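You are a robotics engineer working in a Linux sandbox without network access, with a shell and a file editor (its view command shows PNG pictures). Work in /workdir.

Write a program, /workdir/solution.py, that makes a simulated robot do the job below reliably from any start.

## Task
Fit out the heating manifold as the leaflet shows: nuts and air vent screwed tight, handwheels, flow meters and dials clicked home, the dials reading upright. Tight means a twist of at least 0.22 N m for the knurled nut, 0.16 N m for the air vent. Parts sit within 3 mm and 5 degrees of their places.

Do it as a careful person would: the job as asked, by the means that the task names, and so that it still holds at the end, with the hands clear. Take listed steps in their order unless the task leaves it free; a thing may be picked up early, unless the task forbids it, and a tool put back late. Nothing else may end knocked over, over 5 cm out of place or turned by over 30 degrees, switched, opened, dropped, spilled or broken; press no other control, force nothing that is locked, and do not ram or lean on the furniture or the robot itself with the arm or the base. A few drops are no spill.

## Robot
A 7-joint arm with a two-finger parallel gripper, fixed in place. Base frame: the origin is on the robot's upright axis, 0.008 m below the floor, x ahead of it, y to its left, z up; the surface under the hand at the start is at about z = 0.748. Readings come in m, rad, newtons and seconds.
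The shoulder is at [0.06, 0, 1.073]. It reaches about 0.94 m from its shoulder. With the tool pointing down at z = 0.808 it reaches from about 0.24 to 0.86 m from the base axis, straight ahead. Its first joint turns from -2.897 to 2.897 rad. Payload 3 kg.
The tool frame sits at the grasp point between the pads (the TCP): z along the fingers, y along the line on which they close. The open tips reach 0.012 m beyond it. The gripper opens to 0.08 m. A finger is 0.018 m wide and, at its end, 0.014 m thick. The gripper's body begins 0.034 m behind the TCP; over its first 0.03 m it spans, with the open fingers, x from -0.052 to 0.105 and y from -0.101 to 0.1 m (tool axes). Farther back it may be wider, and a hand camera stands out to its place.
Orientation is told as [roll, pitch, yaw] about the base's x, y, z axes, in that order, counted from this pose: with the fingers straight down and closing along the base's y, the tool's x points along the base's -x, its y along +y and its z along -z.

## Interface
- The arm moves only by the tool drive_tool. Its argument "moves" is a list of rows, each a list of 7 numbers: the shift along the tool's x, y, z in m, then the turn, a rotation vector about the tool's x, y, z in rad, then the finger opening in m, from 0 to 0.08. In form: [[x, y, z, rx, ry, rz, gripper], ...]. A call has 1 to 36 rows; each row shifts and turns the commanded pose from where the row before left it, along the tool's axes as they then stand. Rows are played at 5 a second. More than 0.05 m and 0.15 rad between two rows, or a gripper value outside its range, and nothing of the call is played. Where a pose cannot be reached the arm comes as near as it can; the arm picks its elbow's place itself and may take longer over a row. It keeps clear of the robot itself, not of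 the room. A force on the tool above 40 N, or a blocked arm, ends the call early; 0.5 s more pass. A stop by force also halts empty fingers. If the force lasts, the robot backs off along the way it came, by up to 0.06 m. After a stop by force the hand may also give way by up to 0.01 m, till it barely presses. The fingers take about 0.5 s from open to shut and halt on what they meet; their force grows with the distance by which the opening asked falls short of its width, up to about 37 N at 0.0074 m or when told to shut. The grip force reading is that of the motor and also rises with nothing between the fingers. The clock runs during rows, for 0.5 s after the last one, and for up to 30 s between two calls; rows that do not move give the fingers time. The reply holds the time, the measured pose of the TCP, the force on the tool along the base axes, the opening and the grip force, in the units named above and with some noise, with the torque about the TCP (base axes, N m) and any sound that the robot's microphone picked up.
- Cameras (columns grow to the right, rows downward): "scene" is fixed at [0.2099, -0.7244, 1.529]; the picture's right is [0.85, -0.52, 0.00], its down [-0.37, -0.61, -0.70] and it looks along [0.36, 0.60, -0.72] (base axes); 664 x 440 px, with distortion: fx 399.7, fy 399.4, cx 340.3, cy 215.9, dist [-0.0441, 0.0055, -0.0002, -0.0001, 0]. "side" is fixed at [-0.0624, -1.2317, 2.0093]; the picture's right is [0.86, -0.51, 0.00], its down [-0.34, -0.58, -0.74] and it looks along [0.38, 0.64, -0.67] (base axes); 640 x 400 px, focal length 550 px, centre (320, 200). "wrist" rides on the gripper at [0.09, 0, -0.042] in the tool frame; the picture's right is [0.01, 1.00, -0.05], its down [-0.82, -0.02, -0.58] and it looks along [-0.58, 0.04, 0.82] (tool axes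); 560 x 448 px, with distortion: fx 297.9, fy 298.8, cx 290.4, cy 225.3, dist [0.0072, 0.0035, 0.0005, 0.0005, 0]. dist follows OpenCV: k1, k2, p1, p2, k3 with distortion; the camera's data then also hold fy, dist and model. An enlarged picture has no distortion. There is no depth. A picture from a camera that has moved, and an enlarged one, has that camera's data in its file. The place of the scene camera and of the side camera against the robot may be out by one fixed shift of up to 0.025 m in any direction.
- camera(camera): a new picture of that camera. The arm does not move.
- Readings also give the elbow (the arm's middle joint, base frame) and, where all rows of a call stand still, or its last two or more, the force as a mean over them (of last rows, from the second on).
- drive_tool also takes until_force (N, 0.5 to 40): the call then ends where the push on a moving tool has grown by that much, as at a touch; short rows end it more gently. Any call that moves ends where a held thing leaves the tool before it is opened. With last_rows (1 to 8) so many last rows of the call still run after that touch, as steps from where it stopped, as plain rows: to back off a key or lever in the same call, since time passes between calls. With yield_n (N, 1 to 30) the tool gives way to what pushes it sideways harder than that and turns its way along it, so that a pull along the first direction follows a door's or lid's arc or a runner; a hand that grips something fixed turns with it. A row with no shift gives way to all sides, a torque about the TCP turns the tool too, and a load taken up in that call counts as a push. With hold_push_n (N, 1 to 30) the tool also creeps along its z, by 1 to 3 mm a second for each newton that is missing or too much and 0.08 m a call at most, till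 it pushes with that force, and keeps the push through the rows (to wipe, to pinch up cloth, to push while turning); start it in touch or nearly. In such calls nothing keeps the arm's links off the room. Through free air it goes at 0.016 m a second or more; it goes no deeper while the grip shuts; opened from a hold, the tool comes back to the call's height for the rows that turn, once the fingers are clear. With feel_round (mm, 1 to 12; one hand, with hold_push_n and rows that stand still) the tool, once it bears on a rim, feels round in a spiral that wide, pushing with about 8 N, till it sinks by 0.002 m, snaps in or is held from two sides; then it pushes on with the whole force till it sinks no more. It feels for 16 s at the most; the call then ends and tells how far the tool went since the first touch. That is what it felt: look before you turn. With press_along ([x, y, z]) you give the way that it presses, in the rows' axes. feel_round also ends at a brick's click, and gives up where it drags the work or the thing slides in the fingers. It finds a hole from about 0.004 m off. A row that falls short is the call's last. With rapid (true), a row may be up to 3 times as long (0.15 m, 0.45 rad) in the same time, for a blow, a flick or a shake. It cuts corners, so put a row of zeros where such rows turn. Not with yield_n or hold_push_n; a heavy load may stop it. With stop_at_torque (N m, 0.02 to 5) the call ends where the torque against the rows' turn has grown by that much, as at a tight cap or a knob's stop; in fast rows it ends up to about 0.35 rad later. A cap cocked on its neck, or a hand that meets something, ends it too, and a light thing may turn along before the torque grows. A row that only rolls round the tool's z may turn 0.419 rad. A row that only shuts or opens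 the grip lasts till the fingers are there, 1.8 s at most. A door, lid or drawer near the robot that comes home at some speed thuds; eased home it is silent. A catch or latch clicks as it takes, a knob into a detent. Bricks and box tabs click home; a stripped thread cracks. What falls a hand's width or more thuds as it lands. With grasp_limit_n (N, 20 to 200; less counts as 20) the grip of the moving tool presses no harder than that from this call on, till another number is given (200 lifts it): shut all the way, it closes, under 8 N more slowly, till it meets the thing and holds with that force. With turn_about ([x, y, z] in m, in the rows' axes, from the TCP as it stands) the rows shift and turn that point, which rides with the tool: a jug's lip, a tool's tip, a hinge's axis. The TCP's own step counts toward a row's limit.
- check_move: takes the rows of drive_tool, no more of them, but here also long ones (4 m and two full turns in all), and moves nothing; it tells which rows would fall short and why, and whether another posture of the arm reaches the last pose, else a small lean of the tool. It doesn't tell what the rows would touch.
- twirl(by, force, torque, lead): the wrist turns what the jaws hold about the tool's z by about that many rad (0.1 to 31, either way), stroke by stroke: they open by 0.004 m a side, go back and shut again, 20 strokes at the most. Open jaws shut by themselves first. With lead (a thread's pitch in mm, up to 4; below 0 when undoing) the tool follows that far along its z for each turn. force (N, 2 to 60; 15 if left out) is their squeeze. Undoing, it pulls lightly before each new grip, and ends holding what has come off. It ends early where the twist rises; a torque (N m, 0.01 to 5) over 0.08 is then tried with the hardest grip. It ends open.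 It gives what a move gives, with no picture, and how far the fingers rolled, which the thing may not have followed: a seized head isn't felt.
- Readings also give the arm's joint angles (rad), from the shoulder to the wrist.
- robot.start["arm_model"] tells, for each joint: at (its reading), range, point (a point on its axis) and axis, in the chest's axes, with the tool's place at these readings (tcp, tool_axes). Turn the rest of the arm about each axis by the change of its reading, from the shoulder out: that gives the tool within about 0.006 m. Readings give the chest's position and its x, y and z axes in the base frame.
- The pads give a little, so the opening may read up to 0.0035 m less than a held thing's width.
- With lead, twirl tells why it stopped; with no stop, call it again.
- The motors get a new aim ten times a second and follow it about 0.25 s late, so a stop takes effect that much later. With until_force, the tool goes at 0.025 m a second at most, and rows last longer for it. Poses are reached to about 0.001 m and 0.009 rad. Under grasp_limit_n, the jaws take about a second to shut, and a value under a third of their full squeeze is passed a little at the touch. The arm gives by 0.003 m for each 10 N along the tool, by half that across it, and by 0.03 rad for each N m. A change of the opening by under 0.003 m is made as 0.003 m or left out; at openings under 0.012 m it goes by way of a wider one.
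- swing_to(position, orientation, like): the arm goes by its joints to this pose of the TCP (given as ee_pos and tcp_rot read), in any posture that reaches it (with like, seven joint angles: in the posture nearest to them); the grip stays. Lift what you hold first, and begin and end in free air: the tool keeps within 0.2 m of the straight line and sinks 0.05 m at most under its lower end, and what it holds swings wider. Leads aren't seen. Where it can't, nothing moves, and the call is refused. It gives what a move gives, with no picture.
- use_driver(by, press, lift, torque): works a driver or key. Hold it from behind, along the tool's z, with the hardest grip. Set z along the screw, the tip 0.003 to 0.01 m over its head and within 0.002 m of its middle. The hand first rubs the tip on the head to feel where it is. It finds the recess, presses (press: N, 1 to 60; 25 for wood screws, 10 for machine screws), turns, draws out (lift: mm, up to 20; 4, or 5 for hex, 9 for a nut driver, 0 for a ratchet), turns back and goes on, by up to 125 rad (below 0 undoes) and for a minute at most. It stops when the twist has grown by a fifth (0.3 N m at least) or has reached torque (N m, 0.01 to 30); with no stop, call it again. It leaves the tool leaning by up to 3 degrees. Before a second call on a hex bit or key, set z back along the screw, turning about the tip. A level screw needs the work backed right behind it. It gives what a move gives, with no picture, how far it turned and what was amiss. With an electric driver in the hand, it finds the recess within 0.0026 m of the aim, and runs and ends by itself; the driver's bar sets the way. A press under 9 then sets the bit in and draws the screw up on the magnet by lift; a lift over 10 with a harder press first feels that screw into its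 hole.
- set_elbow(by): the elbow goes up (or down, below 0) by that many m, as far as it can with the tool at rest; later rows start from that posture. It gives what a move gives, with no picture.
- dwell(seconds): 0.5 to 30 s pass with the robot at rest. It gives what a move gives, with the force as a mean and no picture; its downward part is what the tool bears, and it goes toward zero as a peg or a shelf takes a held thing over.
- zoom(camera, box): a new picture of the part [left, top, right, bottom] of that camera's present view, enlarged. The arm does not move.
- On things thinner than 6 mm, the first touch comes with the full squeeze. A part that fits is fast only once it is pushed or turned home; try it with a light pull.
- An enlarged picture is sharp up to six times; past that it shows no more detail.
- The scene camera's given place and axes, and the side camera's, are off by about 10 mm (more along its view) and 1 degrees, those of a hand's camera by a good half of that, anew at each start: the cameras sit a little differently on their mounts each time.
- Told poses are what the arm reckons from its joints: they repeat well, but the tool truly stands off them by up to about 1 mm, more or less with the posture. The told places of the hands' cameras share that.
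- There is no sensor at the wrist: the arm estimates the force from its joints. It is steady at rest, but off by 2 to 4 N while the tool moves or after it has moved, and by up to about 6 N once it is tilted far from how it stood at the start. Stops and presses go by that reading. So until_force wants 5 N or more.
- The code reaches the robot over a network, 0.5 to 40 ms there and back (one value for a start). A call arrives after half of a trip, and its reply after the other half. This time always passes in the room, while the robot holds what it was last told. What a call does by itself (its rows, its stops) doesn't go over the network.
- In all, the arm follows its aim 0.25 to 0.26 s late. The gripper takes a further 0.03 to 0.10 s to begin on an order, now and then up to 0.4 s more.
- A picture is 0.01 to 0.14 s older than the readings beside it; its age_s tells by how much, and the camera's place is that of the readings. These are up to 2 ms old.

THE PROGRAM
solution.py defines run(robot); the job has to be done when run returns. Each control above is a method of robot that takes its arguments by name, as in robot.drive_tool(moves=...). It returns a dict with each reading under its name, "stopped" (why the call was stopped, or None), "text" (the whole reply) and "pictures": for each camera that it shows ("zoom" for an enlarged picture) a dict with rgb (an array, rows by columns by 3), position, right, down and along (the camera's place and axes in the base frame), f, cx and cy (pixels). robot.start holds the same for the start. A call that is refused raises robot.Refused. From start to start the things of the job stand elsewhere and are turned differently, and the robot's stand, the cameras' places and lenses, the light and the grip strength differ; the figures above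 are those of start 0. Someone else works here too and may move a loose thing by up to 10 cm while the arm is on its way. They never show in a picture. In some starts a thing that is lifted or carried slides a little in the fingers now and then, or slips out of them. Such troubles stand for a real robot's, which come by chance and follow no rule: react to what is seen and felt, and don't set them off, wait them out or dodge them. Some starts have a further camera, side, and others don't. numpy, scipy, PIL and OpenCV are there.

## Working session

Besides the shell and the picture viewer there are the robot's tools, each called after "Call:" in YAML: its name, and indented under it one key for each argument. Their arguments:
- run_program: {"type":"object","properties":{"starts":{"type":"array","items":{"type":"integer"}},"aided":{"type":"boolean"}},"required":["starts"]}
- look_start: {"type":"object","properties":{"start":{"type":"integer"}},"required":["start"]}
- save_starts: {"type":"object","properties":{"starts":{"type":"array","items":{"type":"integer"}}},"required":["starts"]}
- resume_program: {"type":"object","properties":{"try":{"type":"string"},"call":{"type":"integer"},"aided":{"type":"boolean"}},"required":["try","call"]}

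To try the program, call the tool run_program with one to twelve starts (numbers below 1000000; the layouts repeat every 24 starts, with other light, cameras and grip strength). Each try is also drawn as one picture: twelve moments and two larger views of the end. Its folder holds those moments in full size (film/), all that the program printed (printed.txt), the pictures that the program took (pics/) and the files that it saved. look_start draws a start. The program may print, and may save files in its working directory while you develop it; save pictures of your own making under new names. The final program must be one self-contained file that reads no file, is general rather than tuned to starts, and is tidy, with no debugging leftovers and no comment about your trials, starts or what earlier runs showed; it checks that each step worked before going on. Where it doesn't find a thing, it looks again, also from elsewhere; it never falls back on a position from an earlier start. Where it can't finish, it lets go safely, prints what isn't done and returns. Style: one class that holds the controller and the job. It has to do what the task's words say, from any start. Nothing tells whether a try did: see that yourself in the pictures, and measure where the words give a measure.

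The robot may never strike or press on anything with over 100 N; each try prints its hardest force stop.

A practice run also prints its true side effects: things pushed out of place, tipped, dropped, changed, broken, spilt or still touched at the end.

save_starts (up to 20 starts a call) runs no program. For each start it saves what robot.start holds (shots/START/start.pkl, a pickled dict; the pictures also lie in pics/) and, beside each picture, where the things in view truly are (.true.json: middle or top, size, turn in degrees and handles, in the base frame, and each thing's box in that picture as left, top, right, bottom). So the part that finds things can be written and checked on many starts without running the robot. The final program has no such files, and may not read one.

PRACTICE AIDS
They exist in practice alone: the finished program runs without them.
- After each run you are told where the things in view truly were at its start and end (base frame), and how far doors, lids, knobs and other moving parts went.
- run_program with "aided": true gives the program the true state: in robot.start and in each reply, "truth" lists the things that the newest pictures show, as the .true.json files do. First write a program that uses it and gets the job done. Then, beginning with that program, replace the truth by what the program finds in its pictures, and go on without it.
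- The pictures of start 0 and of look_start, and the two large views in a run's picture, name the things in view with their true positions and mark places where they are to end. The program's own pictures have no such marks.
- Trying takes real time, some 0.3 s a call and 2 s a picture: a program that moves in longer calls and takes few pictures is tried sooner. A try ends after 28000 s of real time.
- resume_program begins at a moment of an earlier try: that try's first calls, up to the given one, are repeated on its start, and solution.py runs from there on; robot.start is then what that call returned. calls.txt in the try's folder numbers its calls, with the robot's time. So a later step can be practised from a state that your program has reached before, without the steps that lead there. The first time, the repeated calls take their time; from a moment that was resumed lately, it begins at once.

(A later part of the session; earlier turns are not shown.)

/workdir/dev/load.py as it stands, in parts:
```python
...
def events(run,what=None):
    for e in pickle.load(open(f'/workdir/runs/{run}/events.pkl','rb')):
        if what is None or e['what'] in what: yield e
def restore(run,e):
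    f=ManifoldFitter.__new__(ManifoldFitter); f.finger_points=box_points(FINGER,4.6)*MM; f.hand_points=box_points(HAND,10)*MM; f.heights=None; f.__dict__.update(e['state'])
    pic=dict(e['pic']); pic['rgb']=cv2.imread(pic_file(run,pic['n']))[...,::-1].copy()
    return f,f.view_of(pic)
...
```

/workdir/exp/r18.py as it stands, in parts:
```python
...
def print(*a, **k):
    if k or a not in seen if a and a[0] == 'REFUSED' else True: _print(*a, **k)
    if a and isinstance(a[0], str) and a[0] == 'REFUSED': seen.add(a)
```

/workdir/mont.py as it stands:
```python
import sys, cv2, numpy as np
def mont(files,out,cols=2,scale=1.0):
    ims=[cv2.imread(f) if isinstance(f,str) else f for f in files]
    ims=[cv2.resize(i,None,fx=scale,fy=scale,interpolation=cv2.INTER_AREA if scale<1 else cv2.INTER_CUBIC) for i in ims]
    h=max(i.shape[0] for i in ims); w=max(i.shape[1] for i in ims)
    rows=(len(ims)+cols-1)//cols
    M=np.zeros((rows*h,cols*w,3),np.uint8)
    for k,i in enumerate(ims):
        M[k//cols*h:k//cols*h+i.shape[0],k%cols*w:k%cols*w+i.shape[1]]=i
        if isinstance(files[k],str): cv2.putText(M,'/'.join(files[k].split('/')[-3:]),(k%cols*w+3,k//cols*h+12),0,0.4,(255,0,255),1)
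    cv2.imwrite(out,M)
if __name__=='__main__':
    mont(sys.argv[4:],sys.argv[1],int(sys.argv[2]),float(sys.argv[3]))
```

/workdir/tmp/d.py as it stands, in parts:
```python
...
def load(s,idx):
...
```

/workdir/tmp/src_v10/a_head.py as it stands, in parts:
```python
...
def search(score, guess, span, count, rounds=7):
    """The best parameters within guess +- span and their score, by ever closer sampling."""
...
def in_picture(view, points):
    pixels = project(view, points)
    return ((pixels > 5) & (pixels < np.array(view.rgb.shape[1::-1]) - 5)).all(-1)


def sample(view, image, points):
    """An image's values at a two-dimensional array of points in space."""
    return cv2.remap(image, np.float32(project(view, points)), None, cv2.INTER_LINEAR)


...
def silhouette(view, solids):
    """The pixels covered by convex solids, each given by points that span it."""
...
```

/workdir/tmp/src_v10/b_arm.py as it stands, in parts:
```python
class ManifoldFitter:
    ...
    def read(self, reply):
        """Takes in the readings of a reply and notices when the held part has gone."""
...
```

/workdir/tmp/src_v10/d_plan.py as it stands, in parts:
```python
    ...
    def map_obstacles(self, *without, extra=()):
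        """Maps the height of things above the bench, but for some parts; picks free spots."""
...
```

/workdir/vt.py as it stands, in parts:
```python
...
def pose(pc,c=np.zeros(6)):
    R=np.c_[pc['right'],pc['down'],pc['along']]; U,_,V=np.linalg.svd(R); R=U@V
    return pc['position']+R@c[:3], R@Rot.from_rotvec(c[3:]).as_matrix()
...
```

View /workdir/tmp/o.png

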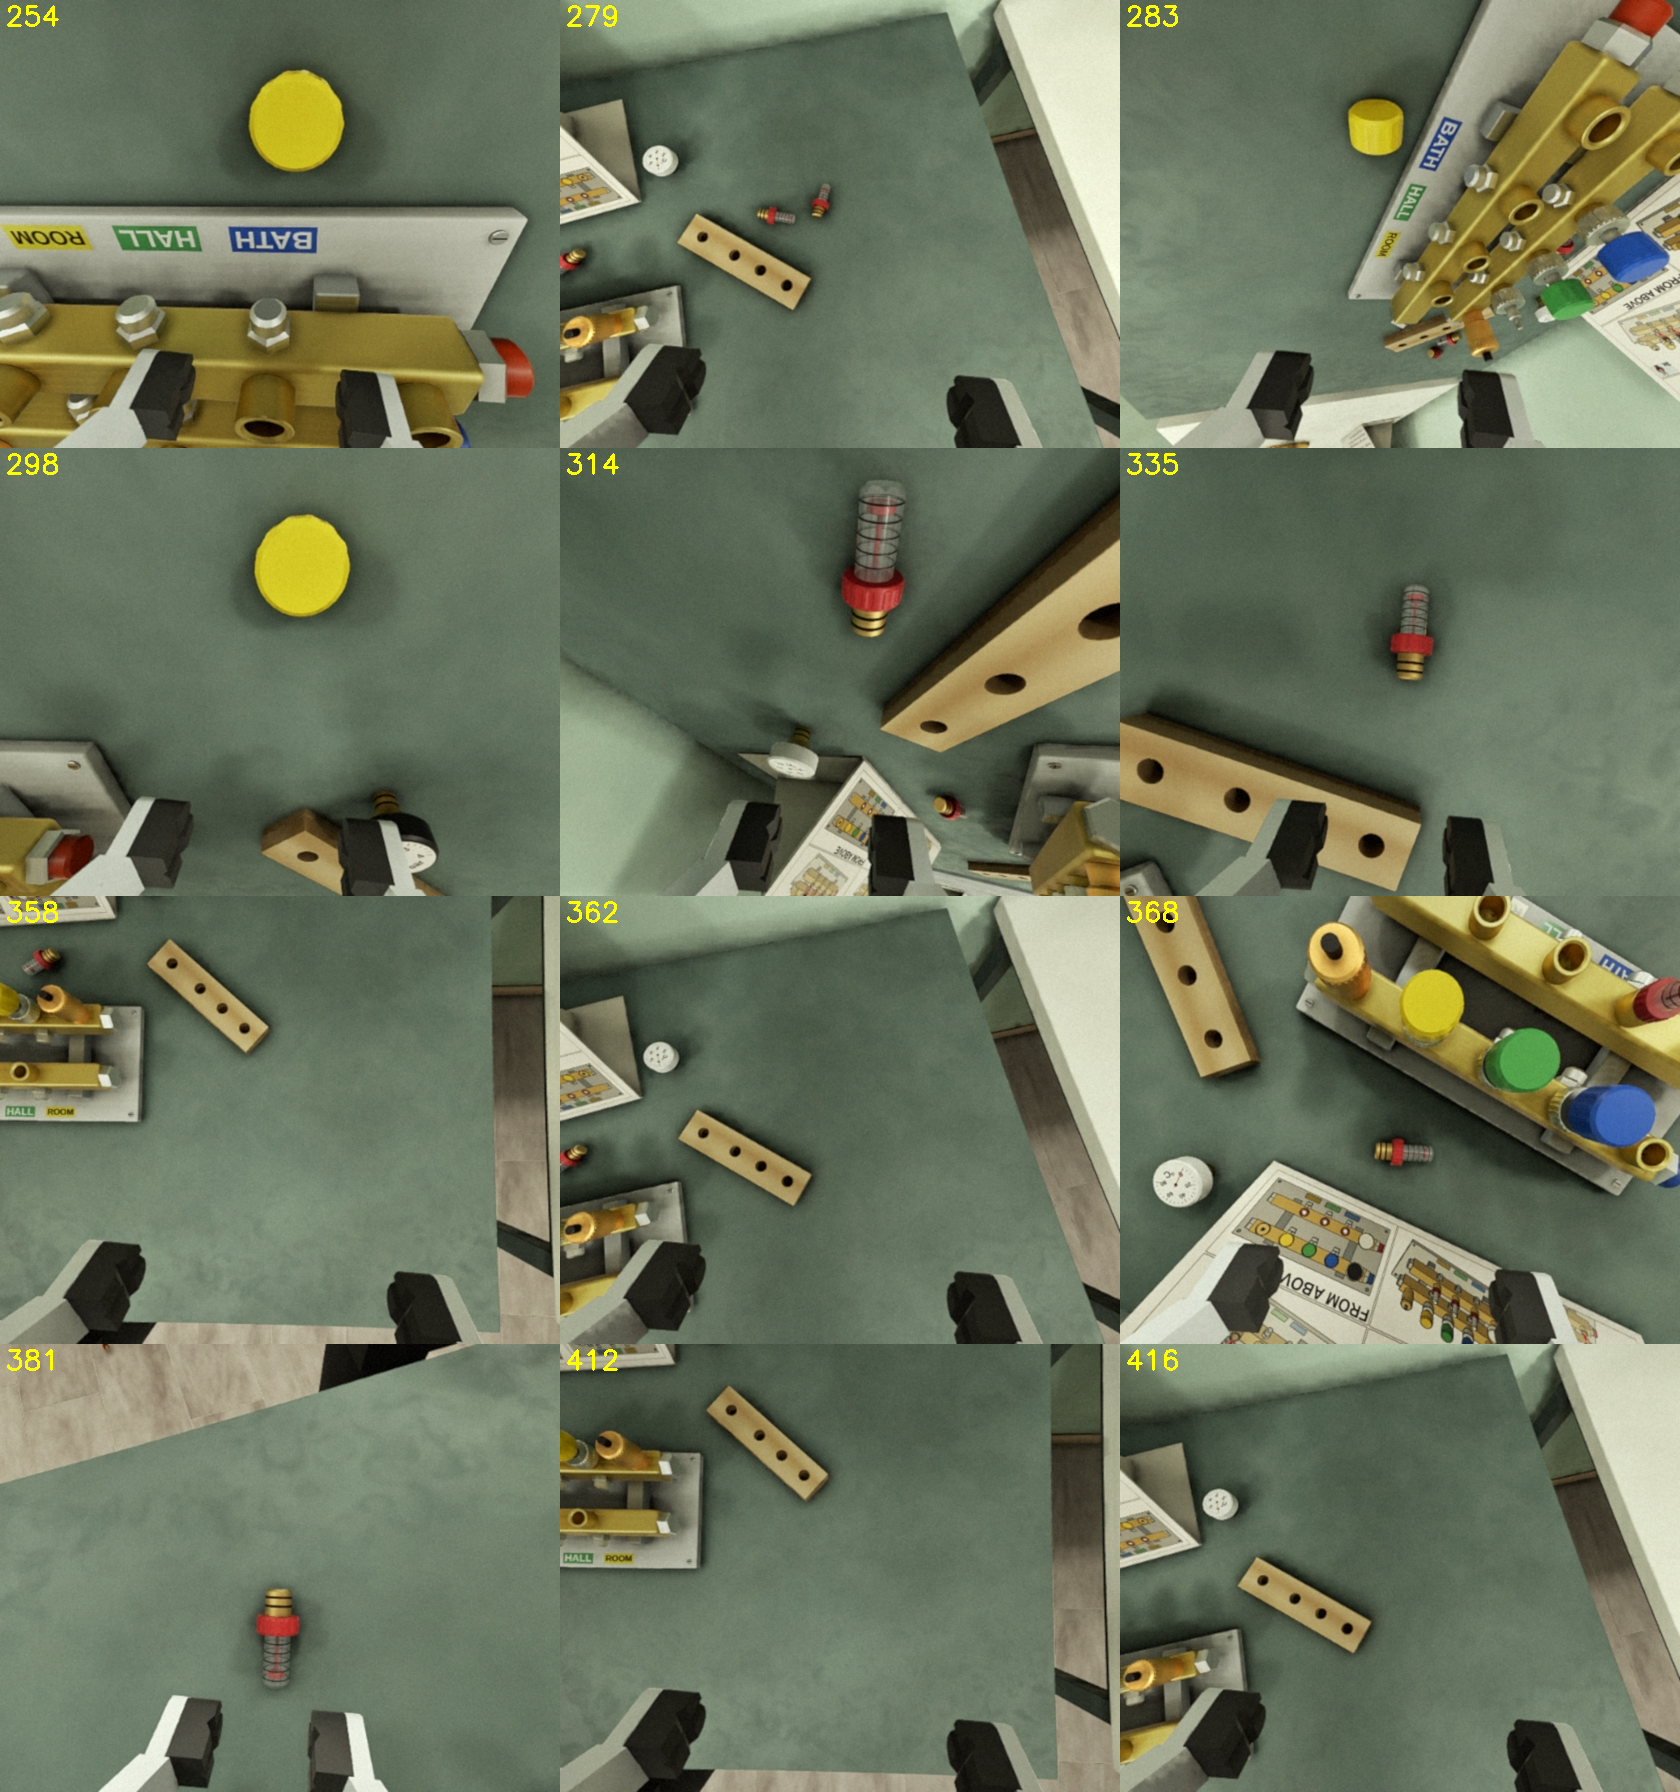

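```bash
cd /workdir && python dev/build.py && cat dev/tr.sh && cat dev/build.py
```

```text
1601 lines
#!/bin/bash
# tr.sh run from to
awk -v a=$2 -v b=$3 '/^      [0-9]/{n=$1} n>=a&&n<=b' /workdir/runs/$1/trace.txt | sed 's/  */ /g; s/drive_tool/d/; s/stopped in row/stop/' | grep -v err | sed -E 's/8 5 .[^]]*]/feel/; s/swing_to/s/; s/the force on the tool changed.*/touch/' | cut -c1-${4:-230}
import glob,sys
s=''.join(open(f).read() for f in sorted(glob.glob('/workdir/src/*.py')))
o=dict(a.split('=',1) for a in sys.argv[1:] if '=' in a)
if 'final' not in sys.argv: s=s.replace('mishaps += 1','mishaps += 1; self.on_trouble()').replace('mishaps == 10','mishaps == 10 or self.looping()')+open('/workdir/dev/wrap.py').read()+f"RESUME={o.get('resume')!r}\nUNTIL={o.get('until',99)}\n"+(open(o['extra']).read() if 'extra' in o else '')
compile(s,'x','exec'); open('/workdir/solution.py','w').write(s); print(s.count('\n'),'lines')
```

Call:
run_program:
  starts: [191]

```text
start 191: the program ran to its end; ended at 1138 s after 390 calls; force stops 0; side effects: none; picture: runs/067_start191/film.png
truly, at the start (base frame, m): valve insert middle [0.553, 0.174, 0.771], turned -46.0 degrees; valve insert middle [0.719, 0.094, 0.771], turned -148.0 degrees; valve insert middle [0.544, 0.235, 0.771], turned 88.0 degrees; knurled nut middle [0.76, 0.288, 0.756], turned 174.0 degrees; knurled nut middle [0.493, -0.511, 0.756], turned 64.0 degrees; knurled nut middle [0.765, 0.16, 0.756], turned -101.0 degrees; blue handwheel middle [0.589, -0.337, 0.76], turned -33.0 degrees; green handwheel middle [0.533, -0.245, 0.76], turned -91.0 degrees; yellow handwheel middle [0.485, 0.027, 0.76], turned -92.0 degrees; flow meter middle [0.788, -0.446, 0.76], turned -79.0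 degrees; flow meter middle [0.769, -0.061, 0.76], turned 63.0 degrees; flow meter middle [0.778, -0.374, 0.76], turned -163.0 degrees; pressure gauge middle [0.573, 0.327, 0.768], turned 149.0 degrees; dial thermometer middle [0.892, -0.221, 0.768], turned -32.0 degrees; air vent middle [0.506, -0.33, 0.765], turned -152.0 degrees; meter block middle [0.721, -0.317, 0.758], turned -131.0 degrees
truly, at the end (base frame, m): valve insert middle [0.668, -0.042, 0.831], turned -16.0 degrees; valve insert middle [0.669, -0.101, 0.831], turned -150.0 degrees; valve insert middle [0.667, 0.017, 0.831], turned 128.0 degrees; knurled nut middle [0.667, 0.018, 0.823], turned -76.0 degrees; knurled nut middle [0.668, -0.042, 0.823], turned 14.0 degrees; knurled nut middle [0.669, -0.101, 0.823], turned -14.0 degrees; blue handwheel middle [0.667, 0.018, 0.854], turned -105.0 degrees; green handwheel middle [0.668, -0.042, 0.854], turned -135.0 degrees; yellow handwheel middle [0.669, -0.101, 0.854], turned -126.0 degrees; flow meter middle [0.589, -0.043, 0.836], turned -109.0 degrees; flow meter middle [0.59, -0.103, 0.836], turned -129.0 degrees; flow meter middle [0.588, 0.016, 0.836], turned 123.0 degrees; pressure gauge middle [0.666, 0.079, 0.828], turned -89.0 degrees; dial thermometer middle [0.587, 0.078, 0.828], turned -89.0 degrees; air vent middle [0.67, -0.163, 0.836], turned 45.0 degrees; valve block middle [0.678, 0.326, 0.758], turned -134.0 degrees
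survey 46 2 {'knu': 1}
|V|V|V|K|K|K|As|B|G|Y|F|Fsf|Fsf|P|Ts fitted 15 t 1138 real 1172 cpu 130 yaw -89.3
```

```bash
cd /workdir && cat > solution.py <<'E'
def run(robot):
    print({k: v for k, v in robot.start.items() if k in ('ee_pos', 'tcp_rot', 'opening', 'joint angles', 'stopped', 'heard', 't')})
E
grep -n "set_down\|take\|swing_to" runs/067_start191/trace.txt | sed 's/  */ /g' | cut -c1-200 | tail -n 50
```

```text
44: 44 57.2 swing_to [-1.66, 0.39, 1.1, 2.1, -0.23, 0.16, -3.38] 0.07 > [ 631.4 -373.4 1079.6] F [1.9, -0.9, 0.0] Mz -0.22 o 0.08 0.1 
49: 47 95.1 swing_to [0.69, 0.15, -0.23, 2.24, 0.05, 0.76, 1.29] 0.07 > [542.7 236.1 944.8] F [1.3, 0.9, -2.7] Mz -0.05 o 0.08 0.2 
63: 55 109.4 swing_to [0.03, 0.32, -0.0, 1.98, 0.0, 0.84, 0.02] 0.01 > [666.7 16.3 944.4] F [1.1, 0.3, -2.5] Mz -0.06 o 0.0112 37.0 
76: 61 121.9 swing_to [0.65, 0.11, -0.31, 2.29, 0.05, 0.74, 0.59] 0.04 > [553.1 176.2 944.2] F [0.9, 0.1, -0.4] Mz -0.11 o 0.0242 0.1 
90: 69 135.5 swing_to [-0.07, 0.33, -0.0, 1.97, 0.0, 0.84, -0.08] 0.0 > [667.8 -41.8 944.7] F [0.0, 1.6, -0.7] Mz -0.19 o 0.0112 36.9 
102: 75 147.3 swing_to [0.13, 0.59, 0.01, 1.53, 0.0, 1.2, 0.03] 0.01 > [718.8 94.3 944.5] F [0.2, 0.7, -0.9] Mz -0.08 o 0.0242 0.0 
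116: 83 161.5 swing_to [-0.04, 0.61, -0.13, 1.48, -0.0, 1.49, -0.18] 0.01 > [ 668.3 -101.9 944.3] F [-0.1, 3.8, -1.3] Mz 0.37 o 0.0112 36.8 
129: 89 181.6 swing_to [0.52, 0.81, -0.19, 1.19, 0.15, 1.16, 0.8] 0.03 > [760.3 287.7 944.2] F [0.6, 1.1, -0.6] Mz -0.1 o 0.0242 0.1 
143: 97 198.2 swing_to [0.03, 0.32, -0.0, 1.98, 0.0, 0.84, 0.02] 0.01 > [666.3 17.3 944.8] F [1.2, -0.4, -1.5] Mz -0.12 o 0.031 36.4 
162: 108 303.5 swing_to [-0.62, 0.52, -0.29, 1.7, 0.17, 0.95, -3.05] 0.02 > [ 493.1 -510.5 944.2] F [0.3, 0.9, -0.9] Mz -0.1 o 0.044 0.1 
178: 117 324.2 swing_to [-0.07, 0.33, -0.0, 1.97, 0.0, 0.84, -0.08] 0.02 > [667.5 -42. 944.2] F [0.7, -0.2, -2.7] Mz -0.07 o 0.031 36.9 
197: 128 443.8 swing_to [0.43, 0.69, -0.28, 1.42, 0.2, 1.06, 0.01] 0.03 > [764.1 158.6 943.7] F [1.7, 0.5, -1.7] Mz 0.1 o 0.044 0.1 
211: 136 459.0 swing_to [-0.16, 0.35, -0.0, 1.94, 0.0, 0.85, -0.18] 0.0 > [ 668.3 -101.5 944.7] F [2.0, 0.0, -1.9] Mz -0.06 o 0.0307 36.8 
230: 147 563.5 swing_to [-0.0, 0.31, -0.38, 1.98, 0.03, 0.94, 0.19] 0.02 > [ 607.8 -220.7 958.3] F [0.6, 0.4, -2.2] Mz -0.05 o 0.044 0.0 
231: 148 566.6 swing_to [0.46, 0.55, -1.08, 2.02, 0.2, 1.02, 1.93] 0.01 > [ 516. -324.3 944.4] F [0.9, 2.7, -2.6] Mz 0.07 o 0.044 0.1 
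245: 156 581.8 swing_to [-0.04, 0.71, -0.69, 1.67, 0.12, 1.63, 0.85] 0.01 > [ 462.8 -333. 908. ] F [0.9, 3.3, -3.4] Mz 0.4 o 0.031 37.1 
246: 157 584.0 swing_to [-0.58, 0.83, -0.25, 1.31, 0.0, 2.23, -0.2] 0.01 > [ 401.9 -355.4 944.8] F [0.9, 2.9, -2.3] Mz 0.43 o 0.031 36.9 
254: 162 599.5 swing_to [-0.8, 0.02, 0.0, 2.4, 0.0, 0.72, -0.72] 0.07 > [ 401.5 -354.6 944.8] F [0.0, 0.6, -3.2] Mz -0.05 o 0.044 0.1 
268: 170 613.0 swing_to [-0.26, 0.38, 0.0, 1.88, -0.0, 0.87, -0.27] 0.01 > [ 670.1 -161.5 944.8] F [0.4, 0.0, -3.0] Mz -0.05 o 0.0307 37.2 
291: 183 710.9 swing_to [-0.87, 0.39, 0.33, 1.9, -0.16, 0.88, -1.75] 0.02 > [ 587.7 -337.4 944. ] F [-0.1, 1.4, -1.8] Mz -0.11 o 0.044 0.1 
305: 191 726.5 swing_to [0.03, 0.32, -0.0, 1.98, 0.0, 0.84, 0.02] 0.01 > [667.3 17.2 944. ] F [-0.3, 1.7, -1.8] Mz -0.14 o 0.0325 36.4 
319: 198 742.0 swing_to [-0.23, 0.13, -0.25, 2.26, 0.05, 0.75, -2.0] 0.07 > [ 533. -245.7 944.8] F [1.9, 2.0, -1.5] Mz -0.15 o 0.0456 0.1 
333: 206 757.4 swing_to [-0.07, 0.33, 0.0, 1.97, -0.0, 0.84, -0.78] 0.02 > [667.2 -41.9 944.7] F [0.7, -0.2, -1.9] Mz -0.1 o 0.0335 37.3 
347: 213 771.5 swing_to [0.06, -0.16, 0.0, 2.62, 0.0, 0.68, 0.15] 0.02 > [484.7 27.2 944. ] F [0.3, 1.4, -2.1] Mz -0.05 o 0.0465 0.0 
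361: 221 785.9 swing_to [-0.16, 0.35, -0.0, 1.94, 0.0, 0.85, 0.52] 0.02 > [ 668. -101.8 944.3] F [0.2, 0.9, -1.9] Mz -0.11 o 0.0332 36.6 
375: 228 802.4 swing_to [-0.77, 1.09, 0.42, 0.8, 0.0, 1.23, -1.79] 0.04 > [ 770.2 -388.2 944.5] F [-0.1, 0.5, -1.3] Mz -0.15 o 0.0462 0.1 
389: 236 817.7 swing_to [0.24, 0.58, -0.24, 1.58, -0.7, 1.16, -1.16] 0.02 > [740.1 -86.2 975.9] F [1.0, -0.6, -3.1] Mz -0.1 o 0.0133 37.9 
390: 237 820.0 swing_to [1.22, 0.39, -0.85, 2.37, -1.44, 1.09, -0.53] 0.04 > [582.2 25.9 946.5] F [3.8, -0.8, -2.6] Mz -0.27 o 0.0133 37.0 
412: 248 840.5 swing_to [0.19, 0.35, -0.22, 1.75, -0.88, 0.9, -1.81] 0.01 > [ 754. -96.9 1069.8] F [2.1, 0.3, -3.5] Mz -0.31 o 0.026 0.2 
413: 249 843.7 swing_to [-0.76, 0.94, 0.32, 1.13, -0.3, 0.67, -3.1] 0.01 > [ 782.2 -442.3 944.5] F [0.1, -0.6, -2.8] Mz -0.35 o 0.026 0.0 
429: 258 866.3 swing_to [-1.54, -0.18, 0.78, 2.62, 0.95, 0.62, 1.35] 0.08 > [ 397.3 -296.1 944.4] F [1.8, -1.6, -0.1] Mz -0.2 o 0.0223 36.6 
437: 263 881.8 swing_to [-0.7, 0.27, 0.23, 2.08, -0.54, 1.47, -0.46] 0.04 > [ 417.9 -291.6 944.8] F [-0.4, 1.3, -2.9] Mz 0.24 o 0.0353 0.1 
451: 271 898.1 swing_to [-1.28, 0.05, 1.07, 2.47, 1.59, 0.67, -2.3] 0.05 > [582.3 -48.3 962.4] F [1.6, 0.3, -1.2] Mz -0.17 o 0.0136 37.1 
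474: 283 925.4 swing_to [0.08, 1.05, -0.25, 0.74, -0.0, 1.75, -0.54] 0.05 > [769.6 -61. 944.4] F [0.7, 1.6, -2.7] Mz -0.07 o 0.0267 0.1 
488: 291 944.8 swing_to [-1.67, 0.02, 0.84, 2.4, 0.46, 0.98, 0.83] 0.14 > [ 402.5 -295.6 944.5] F [0.3, 1.5, -0.2] Mz -0.19 o 0.0546 36.8 
496: 296 960.1 swing_to [-0.34, 0.41, -0.32, 1.87, -0.07, 1.64, -0.26] 0.01 > [ 417.5 -302.1 944. ] F [1.0, 3.4, -2.0] Mz 0.34 o 0.0676 0.1 
510: 304 976.5 swing_to [-1.16, 0.1, 0.8, 2.41, 1.45, 0.73, -2.27] 0.08 > [ 583.3 -107.3 962.3] F [0.6, -1.1, -0.1] Mz -0.21 o 0.0136 37.3 
533: 316 1000.4 swing_to [0.09, 0.11, -0.02, 2.19, 0.92, 0.82, -0.25] 0.07 > [ 628.7 116.8 1007.9] F [-0.2, -0.7, -2.3] Mz -0.33 o 0.0267 0.0 
534: 317 1003.8 swing_to [1.25, 0.43, -0.73, 1.96, 0.37, 0.89, 1.78] 0.0 > [574. 327. 944.5] F [1.2, 0.0, -2.3] Mz -0.04 o 0.0267 0.0 
549: 326 1020.3 swing_to [0.13, 0.33, -0.0, 1.96, 0.0, 0.84, -0.77] 0.03 > [666.3 78.8 944.4] F [-1.7, 1.1, -2.3] Mz -0.05 o 0.0422 36.2 
572: 341 1040.3 swing_to [0.13, 0.33, 0.0, 1.96, 0.0, 0.84, -0.87] 0.02 > [666.2 78.6 944.3] F [0.9, 0.4, -1.8] Mz -0.08 o 0.0552 0.1 
580: 346 1053.3 swing_to [0.1, 0.04, 0.03, 1.96, -0.01, 0.84, -0.86] 0.01 > [ 676.7 80.1 1130.9] F [2.1, 0.7, -3.2] Mz -0.15 o 0.0 28.7 
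581: 347 1057.7 swing_to [-0.56, 0.72, 0.41, 1.08, 0.46, 0.62, 1.89] 0.05 > [ 893.3 -222.2 1193.4] F [1.1, 0.4, -0.9] Mz -0.25 o 0.0 29.2 
582: 348 1058.9 swing_to [-0.56, 1.02, 0.41, 1.08, 0.46, 0.62, 1.89] 0.04 > [ 892.9 -221.6 944.3] F [1.0, -1.1, -0.5] Mz -0.19 o 0.0 28.2 
597: 357 1073.7 swing_to [-0.6, 0.69, 0.16, 1.49, 0.25, 1.15, 0.91] 0.01 > [ 688.3 -261.6 903.4] F [0.3, 0.6, -1.9] Mz -0.08 o 0.0425 37.1 
598: 358 1075.7 swing_to [-0.65, 0.36, -0.06, 1.91, 0.0, 1.65, -0.03] 0.0 > [ 400.8 -295. 944.6] F [1.8, 2.4, -3.1] Mz 0.19 o 0.0425 36.8 
606: 363 1089.2 swing_to [-0.71, -0.09, 0.0, 2.54, 0.0, 0.69, 0.16] 0.11 > [ 400.9 -295.2 944.5] F [0.5, 1.3, -2.6] Mz -0.21 o 0.0555 0.2 
615: 369 1099.2 swing_to [-0.71, -0.09, 0.0, 2.54, 0.0, 0.69, -2.77] 0.08 > [ 400.9 -295.3 944.2] F [1.0, 1.1, -2.4] Mz -0.07 o 0.0583 0.1 
630: 378 1117.3 swing_to [0.15, 0.13, -0.0, 2.26, 0.0, 0.75, 1.02] 0.01 > [587.2 77.9 944.3] F [0.6, -0.1, -3.5] Mz -0.15 o 0.0425 36.5 
643: 386 1127.4 swing_to [0.15, 0.13, -0.0, 2.26, 0.0, 0.75, 1.02] 0.0 > [586.8 77.2 944.4] F [0.0, 0.9, -1.9] Mz -0.18 o 0.0555 0.0 
```

Call:
resume_program:
  try: "066_start191"
  call: 300

```text
start 191: the program ran to its end; ended at 996 s after 0 calls; force stops 0; side effects: hm meter0 is still touched; picture: runs/068_start191/film.png
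truly, at the start (base frame, m): valve insert middle [0.553, 0.174, 0.771], turned -46.0 degrees; valve insert middle [0.719, 0.094, 0.771], turned -148.0 degrees; valve insert middle [0.544, 0.235, 0.771], turned 88.0 degrees; knurled nut middle [0.76, 0.288, 0.756], turned 174.0 degrees; knurled nut middle [0.493, -0.511, 0.756], turned 64.0 degrees; knurled nut middle [0.765, 0.16, 0.756], turned -101.0 degrees; blue handwheel middle [0.589, -0.337, 0.76], turned -33.0 degrees; green handwheel middle [0.533, -0.245, 0.76], turned -91.0 degrees; yellow handwheel middle [0.485, 0.027, 0.76], turned -92.0 degrees; flow meter middle [0.788, -0.446, 0.76], turned -79.0 degrees; flow meter middle [0.769, -0.061, 0.76], turned 63.0 degrees; flow meter middle [0.778, -0.374, 0.76], turned -163.0 degrees; pressure gauge middle [0.573, 0.327, 0.768], turned 149.0 degrees; dial thermometer middle [0.892, -0.221, 0.768], turned -32.0 degrees; air vent middle [0.506, -0.33, 0.765], turned -152.0 degrees; meter block middle [0.721, -0.317, 0.758], turned -131.0 degrees
truly, at the end (base frame, m): valve insert middle [0.667, 0.017, 0.831], turned -15.0 degrees; valve insert middle [0.669, -0.101, 0.831], turned -153.0 degrees; valve insert middle [0.668, -0.042, 0.831], turned 97.0 degrees; knurled nut middle [0.667, 0.018, 0.823], turned -57.0 degrees; knurled nut middle [0.668, -0.042, 0.823], turned -121.0 degrees; knurled nut middle [0.669, -0.101, 0.823], turned -14.0 degrees; blue handwheel middle [0.667, 0.018, 0.854], turned -106.0 degrees; green handwheel middle [0.668, -0.042, 0.854], turned -135.0 degrees; yellow handwheel middle [0.669, -0.101, 0.854], turned 30.0 degrees; flow meter middle [0.404, -0.294, 0.938], turned -37.0 degrees; flow meter middle [0.769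, -0.061, 0.76], turned 63.0 degrees; flow meter middle [0.588, 0.016, 0.836], turned 123.0 degrees; pressure gauge middle [0.573, 0.327, 0.768], turned 149.0 degrees; dial thermometer middle [0.892, -0.221, 0.768], turned -32.0 degrees; air vent middle [0.67, -0.163, 0.836], turned 158.0 degrees; meter block middle [0.721, -0.317, 0.758], turned -131.0 degrees
{'stopped': None, 't': 995.8, 'ee_pos': [0.3978, -0.2961, 0.9443], 'tcp_rot': [0.004, 0.523, -2.894], 'opening': 0.0226, 'joint angles': [-1.321, -0.152, 0.541, 2.634, 1.045, 0.606, 1.244]}
```

```bash
cd /workdir && cp tmp/final_v10.py solution.py && grep -l "slipped out" runs/*/printed.txt | wc -l; grep -h "slipped out" runs/*/printed.txt | sed 's/trouble [0-9]* //' | sort | uniq -c | sort -rn | head; cat dev/wrap.py | head -90; grep -n "slipped" runs/065_start85/printed.txt; grep -n -B4 -A3 "slipped" runs/065_start85/trace.txt | sed 's/  */ /g' | cut -c1-260 | head -40
```

```text
7
      3 the yellow handwheel slipped out of the fingers
      3 the valve insert slipped out of the fingers
      2 the flow meter slipped out of the fingers
      1 the thermometer slipped out of the fingers
      1 the knurled nut slipped out of the fingers
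      1 the green handwheel slipped out of the fingers
      1 Stopped because the valve insert slipped out of the fingers. Not fitted: valve insert, knurled nut, knurled nut, knurled nut, air vent, blue handwheel, green handwheel, yellow handwheel, flow meter, flow meter, flow meter, pressure gauge, thermometer.
      1 44 0.5 the flow meter slipped out of the fingers 47


# ======== development harness ========
import pickle, time, traceback, copy, os
np.set_printoptions(precision=1, suppress=True, linewidth=250)
START = int(os.getcwd().split('start')[-1].split('_')[0]); LOG = open('trace.txt', 'w')
def log(*a): print(*a, file=LOG, flush=True)
class Spy:
    feels = 0
    def __init__(s, r): s.r, s.start, s.Refused, s.n, s.t, s.pic, s.truth = r, r.start if 'wrist' in r.start['pictures'] else dict(r.start, pictures=r.camera(camera='wrist')['pictures']), r.Refused, 0, 0, None, None
    def __getattr__(s, name):
        def call(**k):
            s.n += 1; s.feels += 'feel_round' in k
            try: r = getattr(s.r, name)(**k)
            except s.Refused as e: log('      REFUSED', name, e); print('REFUSED', name, str(e)[:150]); raise
            if 'moves' in k: m = np.array(k['moves']); k = dict(k, moves='%d %s' % (len(m), m[:, :6].sum(0) * 1000))
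            if name == 'swing_to': k = {'like': np.round(k['like'], 2).tolist(), 'dq': round(float(np.abs(np.array(r['joint angles']) - k['like']).max()), 2)}
            s.t = r.get('t', s.t)
            if r.get('pictures'): s.pic = dict(list(r['pictures'].values())[0]); s.pic['rgb'] = None; s.pic['n'] = s.n; s.truth = r.get('truth')
            x = {a: b for a, b in r.items() if 'stopped' not in a and a not in ('text', 't', 'ee_pos', 'tcp_rot', 'force', 'moment', 'opening', 'grasp_force', 'joint angles', 'elbow', 'chest position', 'chest axes', 'pictures', 'truth', "joints allow a turn about the tool's z of", 'mean force', 'stops so far')}
            log('     ', s.n, s.t, name, *k.values(), '>', *([np.array(r['ee_pos']) * 1000, 'F', r['force'], 'Mz', r['moment'][2], 'o', r['opening'], r['grasp_force'], *(['q', np.round(r['joint angles'], 1).tolist()] if name == 'twirl' or 'limit' in (r['stopped'] or '') else []), (r['stopped'] or '')[:60], x or ''] if 'ee_pos' in r else []))
            if 'heard' in r and r['heard'] not in ('snap', 'thud'): print('heard', r['heard'], s.n)
            return r
        return call
def state(f): return copy.deepcopy({k: v for k, v in f.__dict__.items() if k not in ('robot', 'heights', 'finger_points', 'hand_points', 'notes', 'events')})
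class Dev(ManifoldFitter):
    notes = []; events = []
    def asked(s, *a): return True
    def note(s, *a): log('  ', *a)
    def event(s, what, st, **k):
        s.events.append(dict(k, what=what, state=st, pic=s.robot.pic, truth=s.robot.truth)); pickle.dump(s.events, open('events.pkl', 'wb'))
    def local(s, p): return (p - s.origin) @ s.frame / s.scale
    def look(s):
        v = super().look(); fr = traceback.extract_stack(); who = fr[-3].name if fr[-2].name == 'visit' else fr[-2].name
        s.event(who, state(s)); return v
    def inspect(s, t, V):
        s.target = t; s.nviews = len(V); p = super().inspect(t, V); s.note('inspect', p.kind, p.tilt, 'moved', (p.pose - t.pose) * [1000, 1000, 57], 'e%.2f c%.1f' % (p.edges, p.colours), len(s.parts)); return p
    def survey(s, *a):
        t = time.process_time(); super().survey(*a); m = ' '.join(sorted(p.kind[:3] + (str(p.tilt) if p.tilt != KINDS[p.kind].rests[0] else '') for p in s.parts))
        s.note('survey', m, '%.0fs' % (time.process_time() - t))
        odd = {k[:3]: n for k in KINDS if (n := sum(p.kind == k for p in s.parts) - s.wanted(k))}
        if odd or len(s.blocks) != 2: print('survey', s.robot.n, len(s.blocks), odd)
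    def approach(s, *a):
        p = super().approach(*a); g = p.grip
        s.note('plan', g.kind, s.local(p.part.foot), 'room', g.room, 'pitch %.0f' % np.degrees(np.arccos(-g.axes[2, 2])), 'level', g.level, 'to', 'seat' if p.place.target.foot is not None else (p.place.target.tilt, p.place.target.short)); return p
    def feel_down(s, *a, **k):
        r = super().feel_down(*a, **k)
        if s.held: s.note('foot', s.local(s.position + s.axes @ s.held.foot), r)
        return r
    def enter(s, t):
        s.pecks = s.robot.feels
        try: super().enter(t)
        finally:
            n = s.robot.feels - s.pecks; s.note('feels', n, s.held and s.local(s.position + s.axes @ s.held.foot)); s.notes.append('f' * n)
    def withstands(s, *a):
        t = super().withstands(*a); s.note('twist', t); s.notes.append('+' if t else '-'); return t
    def move(s, p, *a, **k):
        r = super().move(p, *a, **k)
        if not r: log('          err', (s.position - p) * 1000, Rotation.from_matrix(s.aim[1].T @ s.axes).as_rotvec() * 1000)
        return r
    def set_down(s, *a): s.notes.append('s'); return super().set_down(*a)
    seen = []
    def looping(s): return len(s.seen) > 3 and len(set(s.seen[-4:])) == 1 and 'slipped' not in s.seen[-1]
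    def on_trouble(s):
        import sys
        e = sys.exc_info()[1]; s.seen.append(str(e)); s.note('TROUBLE', e, s.local(s.position))
        if 'slipped' in str(e): s.notes.append('(slip %d)' % s.robot.n)
        else: print('trouble', s.robot.n, str(e)[:100])
    def carry(s, place, above):
        super().carry(place, above)
        if s.robot.truth: s.look()
    def fit(s, kind, st):
        if any(p.kind == kind and np.allclose(s.local(p.foot)[:2], st, atol=5) for p in s.fitted): return
        if len(s.fitted) >= UNTIL or not s.asked(kind, st): return
        pickle.dump(state(s), open('state%d.pkl' % len(s.fitted), 'wb')); log('STEP', len(s.fitted), kind, st, 'after call', s.robot.n, 't', s.robot.t)
        s.notes.append('|' + kind[0].upper()); super().fit(kind, st)
    def prepare(s):
        if RESUME:
            s.__dict__.update(pickle.load(open(RESUME, 'rb'))); s.read(s.robot.start); s.map_obstacles(); return list(WHEEL_COLOURS)
        return super().prepare()
def run(robot):
    f = Dev(Spy(robot)); t = time.time()
    try: f.run()
    except Exception: print(traceback.format_exc()[-900:])
    print(''.join(f.notes), 'fitted', len(f.fitted), 't %.0f real %.0f cpu %.0f' % (f.robot.t, time.time() - t, time.process_time()), 'yaw %.1f' % np.degrees(heading(f.frame[:, 0])))
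    pickle.dump(state(f), open('end.pkl', 'wb'))
620- 368 1092.4 drive_tool 14 [ 0. 0. 67.8 0. 0. 0. ] 10 > [506.8 -98. 781.8] F [1.0, 0.3, 0.8] Mz 0.31 o 0.0567 0.1 
621- err [0.3 0.1 0.4] [ 2. 2. -0.6]
622- 369 1093.6 drive_tool 2 [0. 0. 0. 0. 0. 0.] > [506.7 -98. 781.6] F [0.8, 0.3, 0.7] Mz 0.31 o 0.0413 28.0 
623- 370 1094.9 drive_tool 9 [ 0.2 -0.1 -162.3 0. 0. 0. ] > [506.3 -98. 894.6] F [-0.7, -1.2, -1.3] Mz -0.11 o 0.0 21.0 stopped in row 5: the held thing left the tool; the commande 
624: TROUBLE the thermometer slipped out of the fingers [ 174.4 -155. 151.6]
625- 371 1096.5 drive_tool 5 [ -0.4 0.1 -49.1 0. 0. 0. ] > [506.2 -97.7 943.4] F [0.1, -0.4, -2.4] Mz -0.11 o 0.0 20.8 
626- err [-0.1 0.3 -0.3] [-4. 2. -1.6]
627- 372 1098.0 swing_to [-0.0, -0.06, 0.01, 2.42, 0.05, 0.09, -3.19] 0.07 > [ 653. 3.9 1078.8] F [-2.1, -1.1, -3.2] Mz 0.0 o 0.0 20.9 
```

```bash
cd /workdir && cat > tmp/drops.py <<'E'
exec(open('/workdir/dev/load.py').read())
import re
D=[]
for tf in sorted(glob.glob('runs/0*/trace.txt')):
    run=tf.split('/')[1]
    if int(run[:3])<22 or not os.path.exists(f'runs/{run}/events.pkl'): continue
    L=open(tf).read().split('\n'); E=None
    for i,l in enumerate(L):
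        if 'TROUBLE' in l and 'slipped' in l:
            kind=re.search('the (.*) slipped',l)[1]
            prev=[x for x in L[:i] if x.startswith('      ') and x.split()[0].isdigit() and '> [' in x][-1]
            n=int(prev.split()[0]); pos=np.array(re.search(r'> \[([^]]*)\]',prev)[1].split(),float)/1000
            E=E or list(events(run))
            S=[e for e in E if e['pic']['n']>n and e['what']=='survey']; I=[e for e in E if e['pic']['n']>n and e['what']=='inspect']
            if not S or not I: print(run,n,kind,'not found'); continue
            old=[p for p in S[0]['state']['parts'] if p.kind==kind]; new=[p for p in I[0]['state']['parts'] if p.kind==kind and all(np.linalg.norm(p.foot-q.foot)>.02 for q in old)]
            if not new: print(run,n,kind,'none new'); continue
            d=min(np.linalg.norm(p.pose[:2]-pos[:2]) for p in new); h=pos[2]-S[0]['state']['origin'][2]
            D.append((h,d)); print(run,n,kind[:8],prev.split()[2],pos[:2],'h %.2f d %.2f'%(h,d))
D=np.array(D); print(len(D),np.percentile(D[:,1],[50,75,90,100]))
E
python tmp/drops.py
```

```text
022_start27 122 knurled  drive_tool [0.72 0.2 ] h 0.09 d 0.03
022_start27 230 knurled  drive_tool [0.48 0.15] h 0.05 d 0.01
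022_start27 591 flow met drive_tool [0.6  0.07] h 0.15 d 0.06
022_start30 81 valve in drive_tool [0.81 0.24] h 0.11 d 0.00
022_start30 214 air vent drive_tool [ 0.49 -0.11] h 0.11 d 0.06
022_start31 294 flow met drive_tool [ 0.42 -0.14] h 0.04 d 0.01
022_start34 350 flow met drive_tool [ 0.4  -0.33] h 0.19 d 0.04
022_start49 161 air vent drive_tool [ 0.46 -0.23] h 0.10 d 0.03
024_start54 122 knurled  drive_tool [0.57 0.14] h 0.12 d 0.01
024_start72 133 knurled  drive_tool [0.85 0.11] h 0.18 d 0.10
024_start72 357 thermome drive_tool [ 0.35 -0.47] h 0.13 d 0.00
027_start74 55 valve in drive_tool [0.84 0.28] h 0.20 d 0.06
027_start74 355 flow met drive_tool [ 0.61 -0.29] h 0.12 d 0.02
027_start75 149 knurled  swing_to [0.3 0.5] h 0.20 d 0.04
027_start75 182 knurled  swing_to [0.17 0.47] h 0.18 d 0.03
027_start75 223 knurled  drive_tool [0.18 0.47] h 0.20 d 0.17
027_start75 270 air vent drive_tool [0.63 0.18] h 0.11 d 0.01
027_start75 332 blue han drive_tool [0.18 0.7 ] h 0.20 d 0.01
027_start75 450 flow met drive_tool [0.6  0.07] h 0.16 d 0.03
027_start79 80 valve in drive_tool [0.71 0.43] h 0.14 d 0.07
030_start104 114 knurled  drive_tool [ 0.77 -0.34] h 0.13 d 0.02
030_start76 287 flow met drive_tool [ 0.39 -0.11] h 0.15 d 0.01
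042_start15 174 air vent drive_tool [ 0.42 -0.36] h 0.19 d 0.05
042_start15 294 flow met swing_to [ 0.53 -0.35] h 0.20 d 0.13
042_start18 215 knurled  drive_tool [0.36 0.2 ] h 0.17 d 0.02
042_start18 347 flow met drive_tool [ 0.37 -0.26] h 0.10 d 0.03
042_start18 418 flow met drive_tool [ 0.37 -0.17] h 0.15 d 0.02
043_start18 22 flow meter none new
044_start36 280 flow met swing_to [ 0.43 -0.27] h 0.20 d 0.17
044_start36 359 flow met drive_tool [ 0.86 -0.32] h 0.20 d 0.00
044_start37 258 yellow h swing_to [0.61 0.28] h 0.19 d 0.02
044_start37 410 thermome drive_tool [ 0.51 -0.1 ] h 0.16 d 0.02
044_start43 147 knurled  drive_tool [0.81 0.26] h 0.16 d 0.01
044_start43 274 flow met drive_tool [0.45 0.38] h 0.14 d 0.10
044_start43 405 thermome drive_tool [0.76 0.06] h 0.19 d 0.07
044_start45 111 knurled  drive_tool [0.66 0.48] h 0.20 d 0.19
044_start47 356 thermome drive_tool [ 0.89 -0.22] h 0.14 d 0.00
048_start127 8 thermome drive_tool [0.73 0.11] h 0.12 d 0.01
054_start147 84 valve in swing_to [0.57 0.6 ] h 0.27 d 0.18
054_start147 234 knurled  drive_tool [0.46 0.18] h 0.13 d 0.01
054_start147 262 knurled  drive_tool [0.47 0.17] h 0.20 d 0.03
054_start147 486 flow met drive_tool [0.59 0.07] h 0.09 d 0.00
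054_start149 52 valve in drive_tool [0.52 0.52] h 0.13 d 0.02
054_start149 82 valve in drive_tool [0.61 0.55] h 0.11 d 0.00
054_start149 301 flow met drive_tool [ 0.59 -0.32] h 0.11 d 0.02
054_start149 330 flow met drive_tool [ 0.55 -0.3 ] h 0.14 d 0.04
054_start150 173 air vent drive_tool [ 0.86 -0.32] h 0.16 d 0.09
054_start153 218 yellow h drive_tool [ 0.55 -0.33] h 0.20 d 0.20
065_start85 370 thermome drive_tool [ 0.51 -0.1 ] h 0.15 d 0.03
065_start87 364 flow met swing_to [ 0.6  -0.32] h 0.20 d 0.04
065_start89 137 knurled  swing_to [0.5  0.21] h 0.20 d 0.46
065_start89 177 knurled  drive_tool [ 0.44 -0.25] h 0.14 d 0.00
065_start91 333 flow met swing_to [ 0.5  -0.29] h 0.22 d 0.10
065_start91 361 flow met drive_tool [ 0.4  -0.36] h 0.18 d 0.05
065_start91 389 flow met swing_to [ 0.49 -0.26] h 0.18 d 0.11
065_start91 429 flow met drive_tool [ 0.43 -0.31] h 0.09 d 0.01
065_start92 151 air vent drive_tool [ 0.47 -0.02] h 0.17 d 0.10
065_start92 282 yellow h drive_tool [ 0.59 -0.16] h 0.13 d 0.01
065_start92 400 flow met drive_tool [0.38 0.36] h 0.13 d 0.04
065_start93 98 knurled  drive_tool [0.66 0.49] h 0.11 d 0.05
065_start93 204 knurled  drive_tool [ 0.42 -0.02] h 0.11 d 0.01
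065_start95 68 valve in drive_tool [0.55 0.17] h 0.19 d 0.07
065_start95 137 knurled  drive_tool [0.76 0.29] h 0.10 d 0.02
065_start95 281 air vent drive_tool [ 0.4  -0.35] h 0.11 d 0.00
065_start95 329 blue han swing_to [ 0.59 -0.32] h 0.19 d 0.04
065_start95 541 thermome drive_tool [ 0.4 -0.3] h 0.16 d 0.00
65 [0.03 0.06 0.13 0.46]
```

```bash
cd /workdir && cat > tmp/edge.py <<'E'
exec(open('/workdir/dev/load.py').read())
ims=[]
for run in ['067_start191']+[f'065_start{n}' for n in (84,85,86,88,90,92,93,95)]:
    E=list(events(run,['survey']))[:6]; R=[restore(run,e) for e in E]; f=R[0][0]
    x,y=np.meshgrid(np.arange(1.1,0.1,-.0025),np.arange(.8,-.8,-.0025),indexing='ij'); P=np.dstack([x,y,x*0+f.origin[2]])
    im=np.zeros(P.shape,np.uint8); best=np.full(x.shape,9.)
    for _,v in R:
        ok=in_picture(v,P)&(sample(v,np.uint8(silhouette(v,v.fingers)),P)==0); d=np.where(ok,np.linalg.norm(P-v.eye,axis=2),99); m=d<best; im[m]=sample(v,v.rgb,P)[m]; best=np.minimum(best,d)
    im=im[...,::-1].copy(); px=lambda p:(int((.8-p[1])/.0025),int((1.1-p[0])/.0025))
    for k,c in ((6,(0,255,255)),(12,(255,0,255))):
        f.__dict__.update(pickle.load(open(f'runs/{run}/state{k}.pkl','rb'))); f.map_obstacles()
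        for i,s in enumerate(f.spots): cv2.circle(im,px(s),7 if i==0 else 3,c,2)
    for xx in (.2,.3,.4): cv2.putText(im,str(xx),px([xx,.79]),0,.5,(0,0,255),1)
    ims.append(im)
cv2.imwrite('tmp/o.png',np.vstack([np.hstack(ims[i:i+3]) for i in (0,3,6)]))
E
python tmp/edge.py
```

```text
(no output)
```

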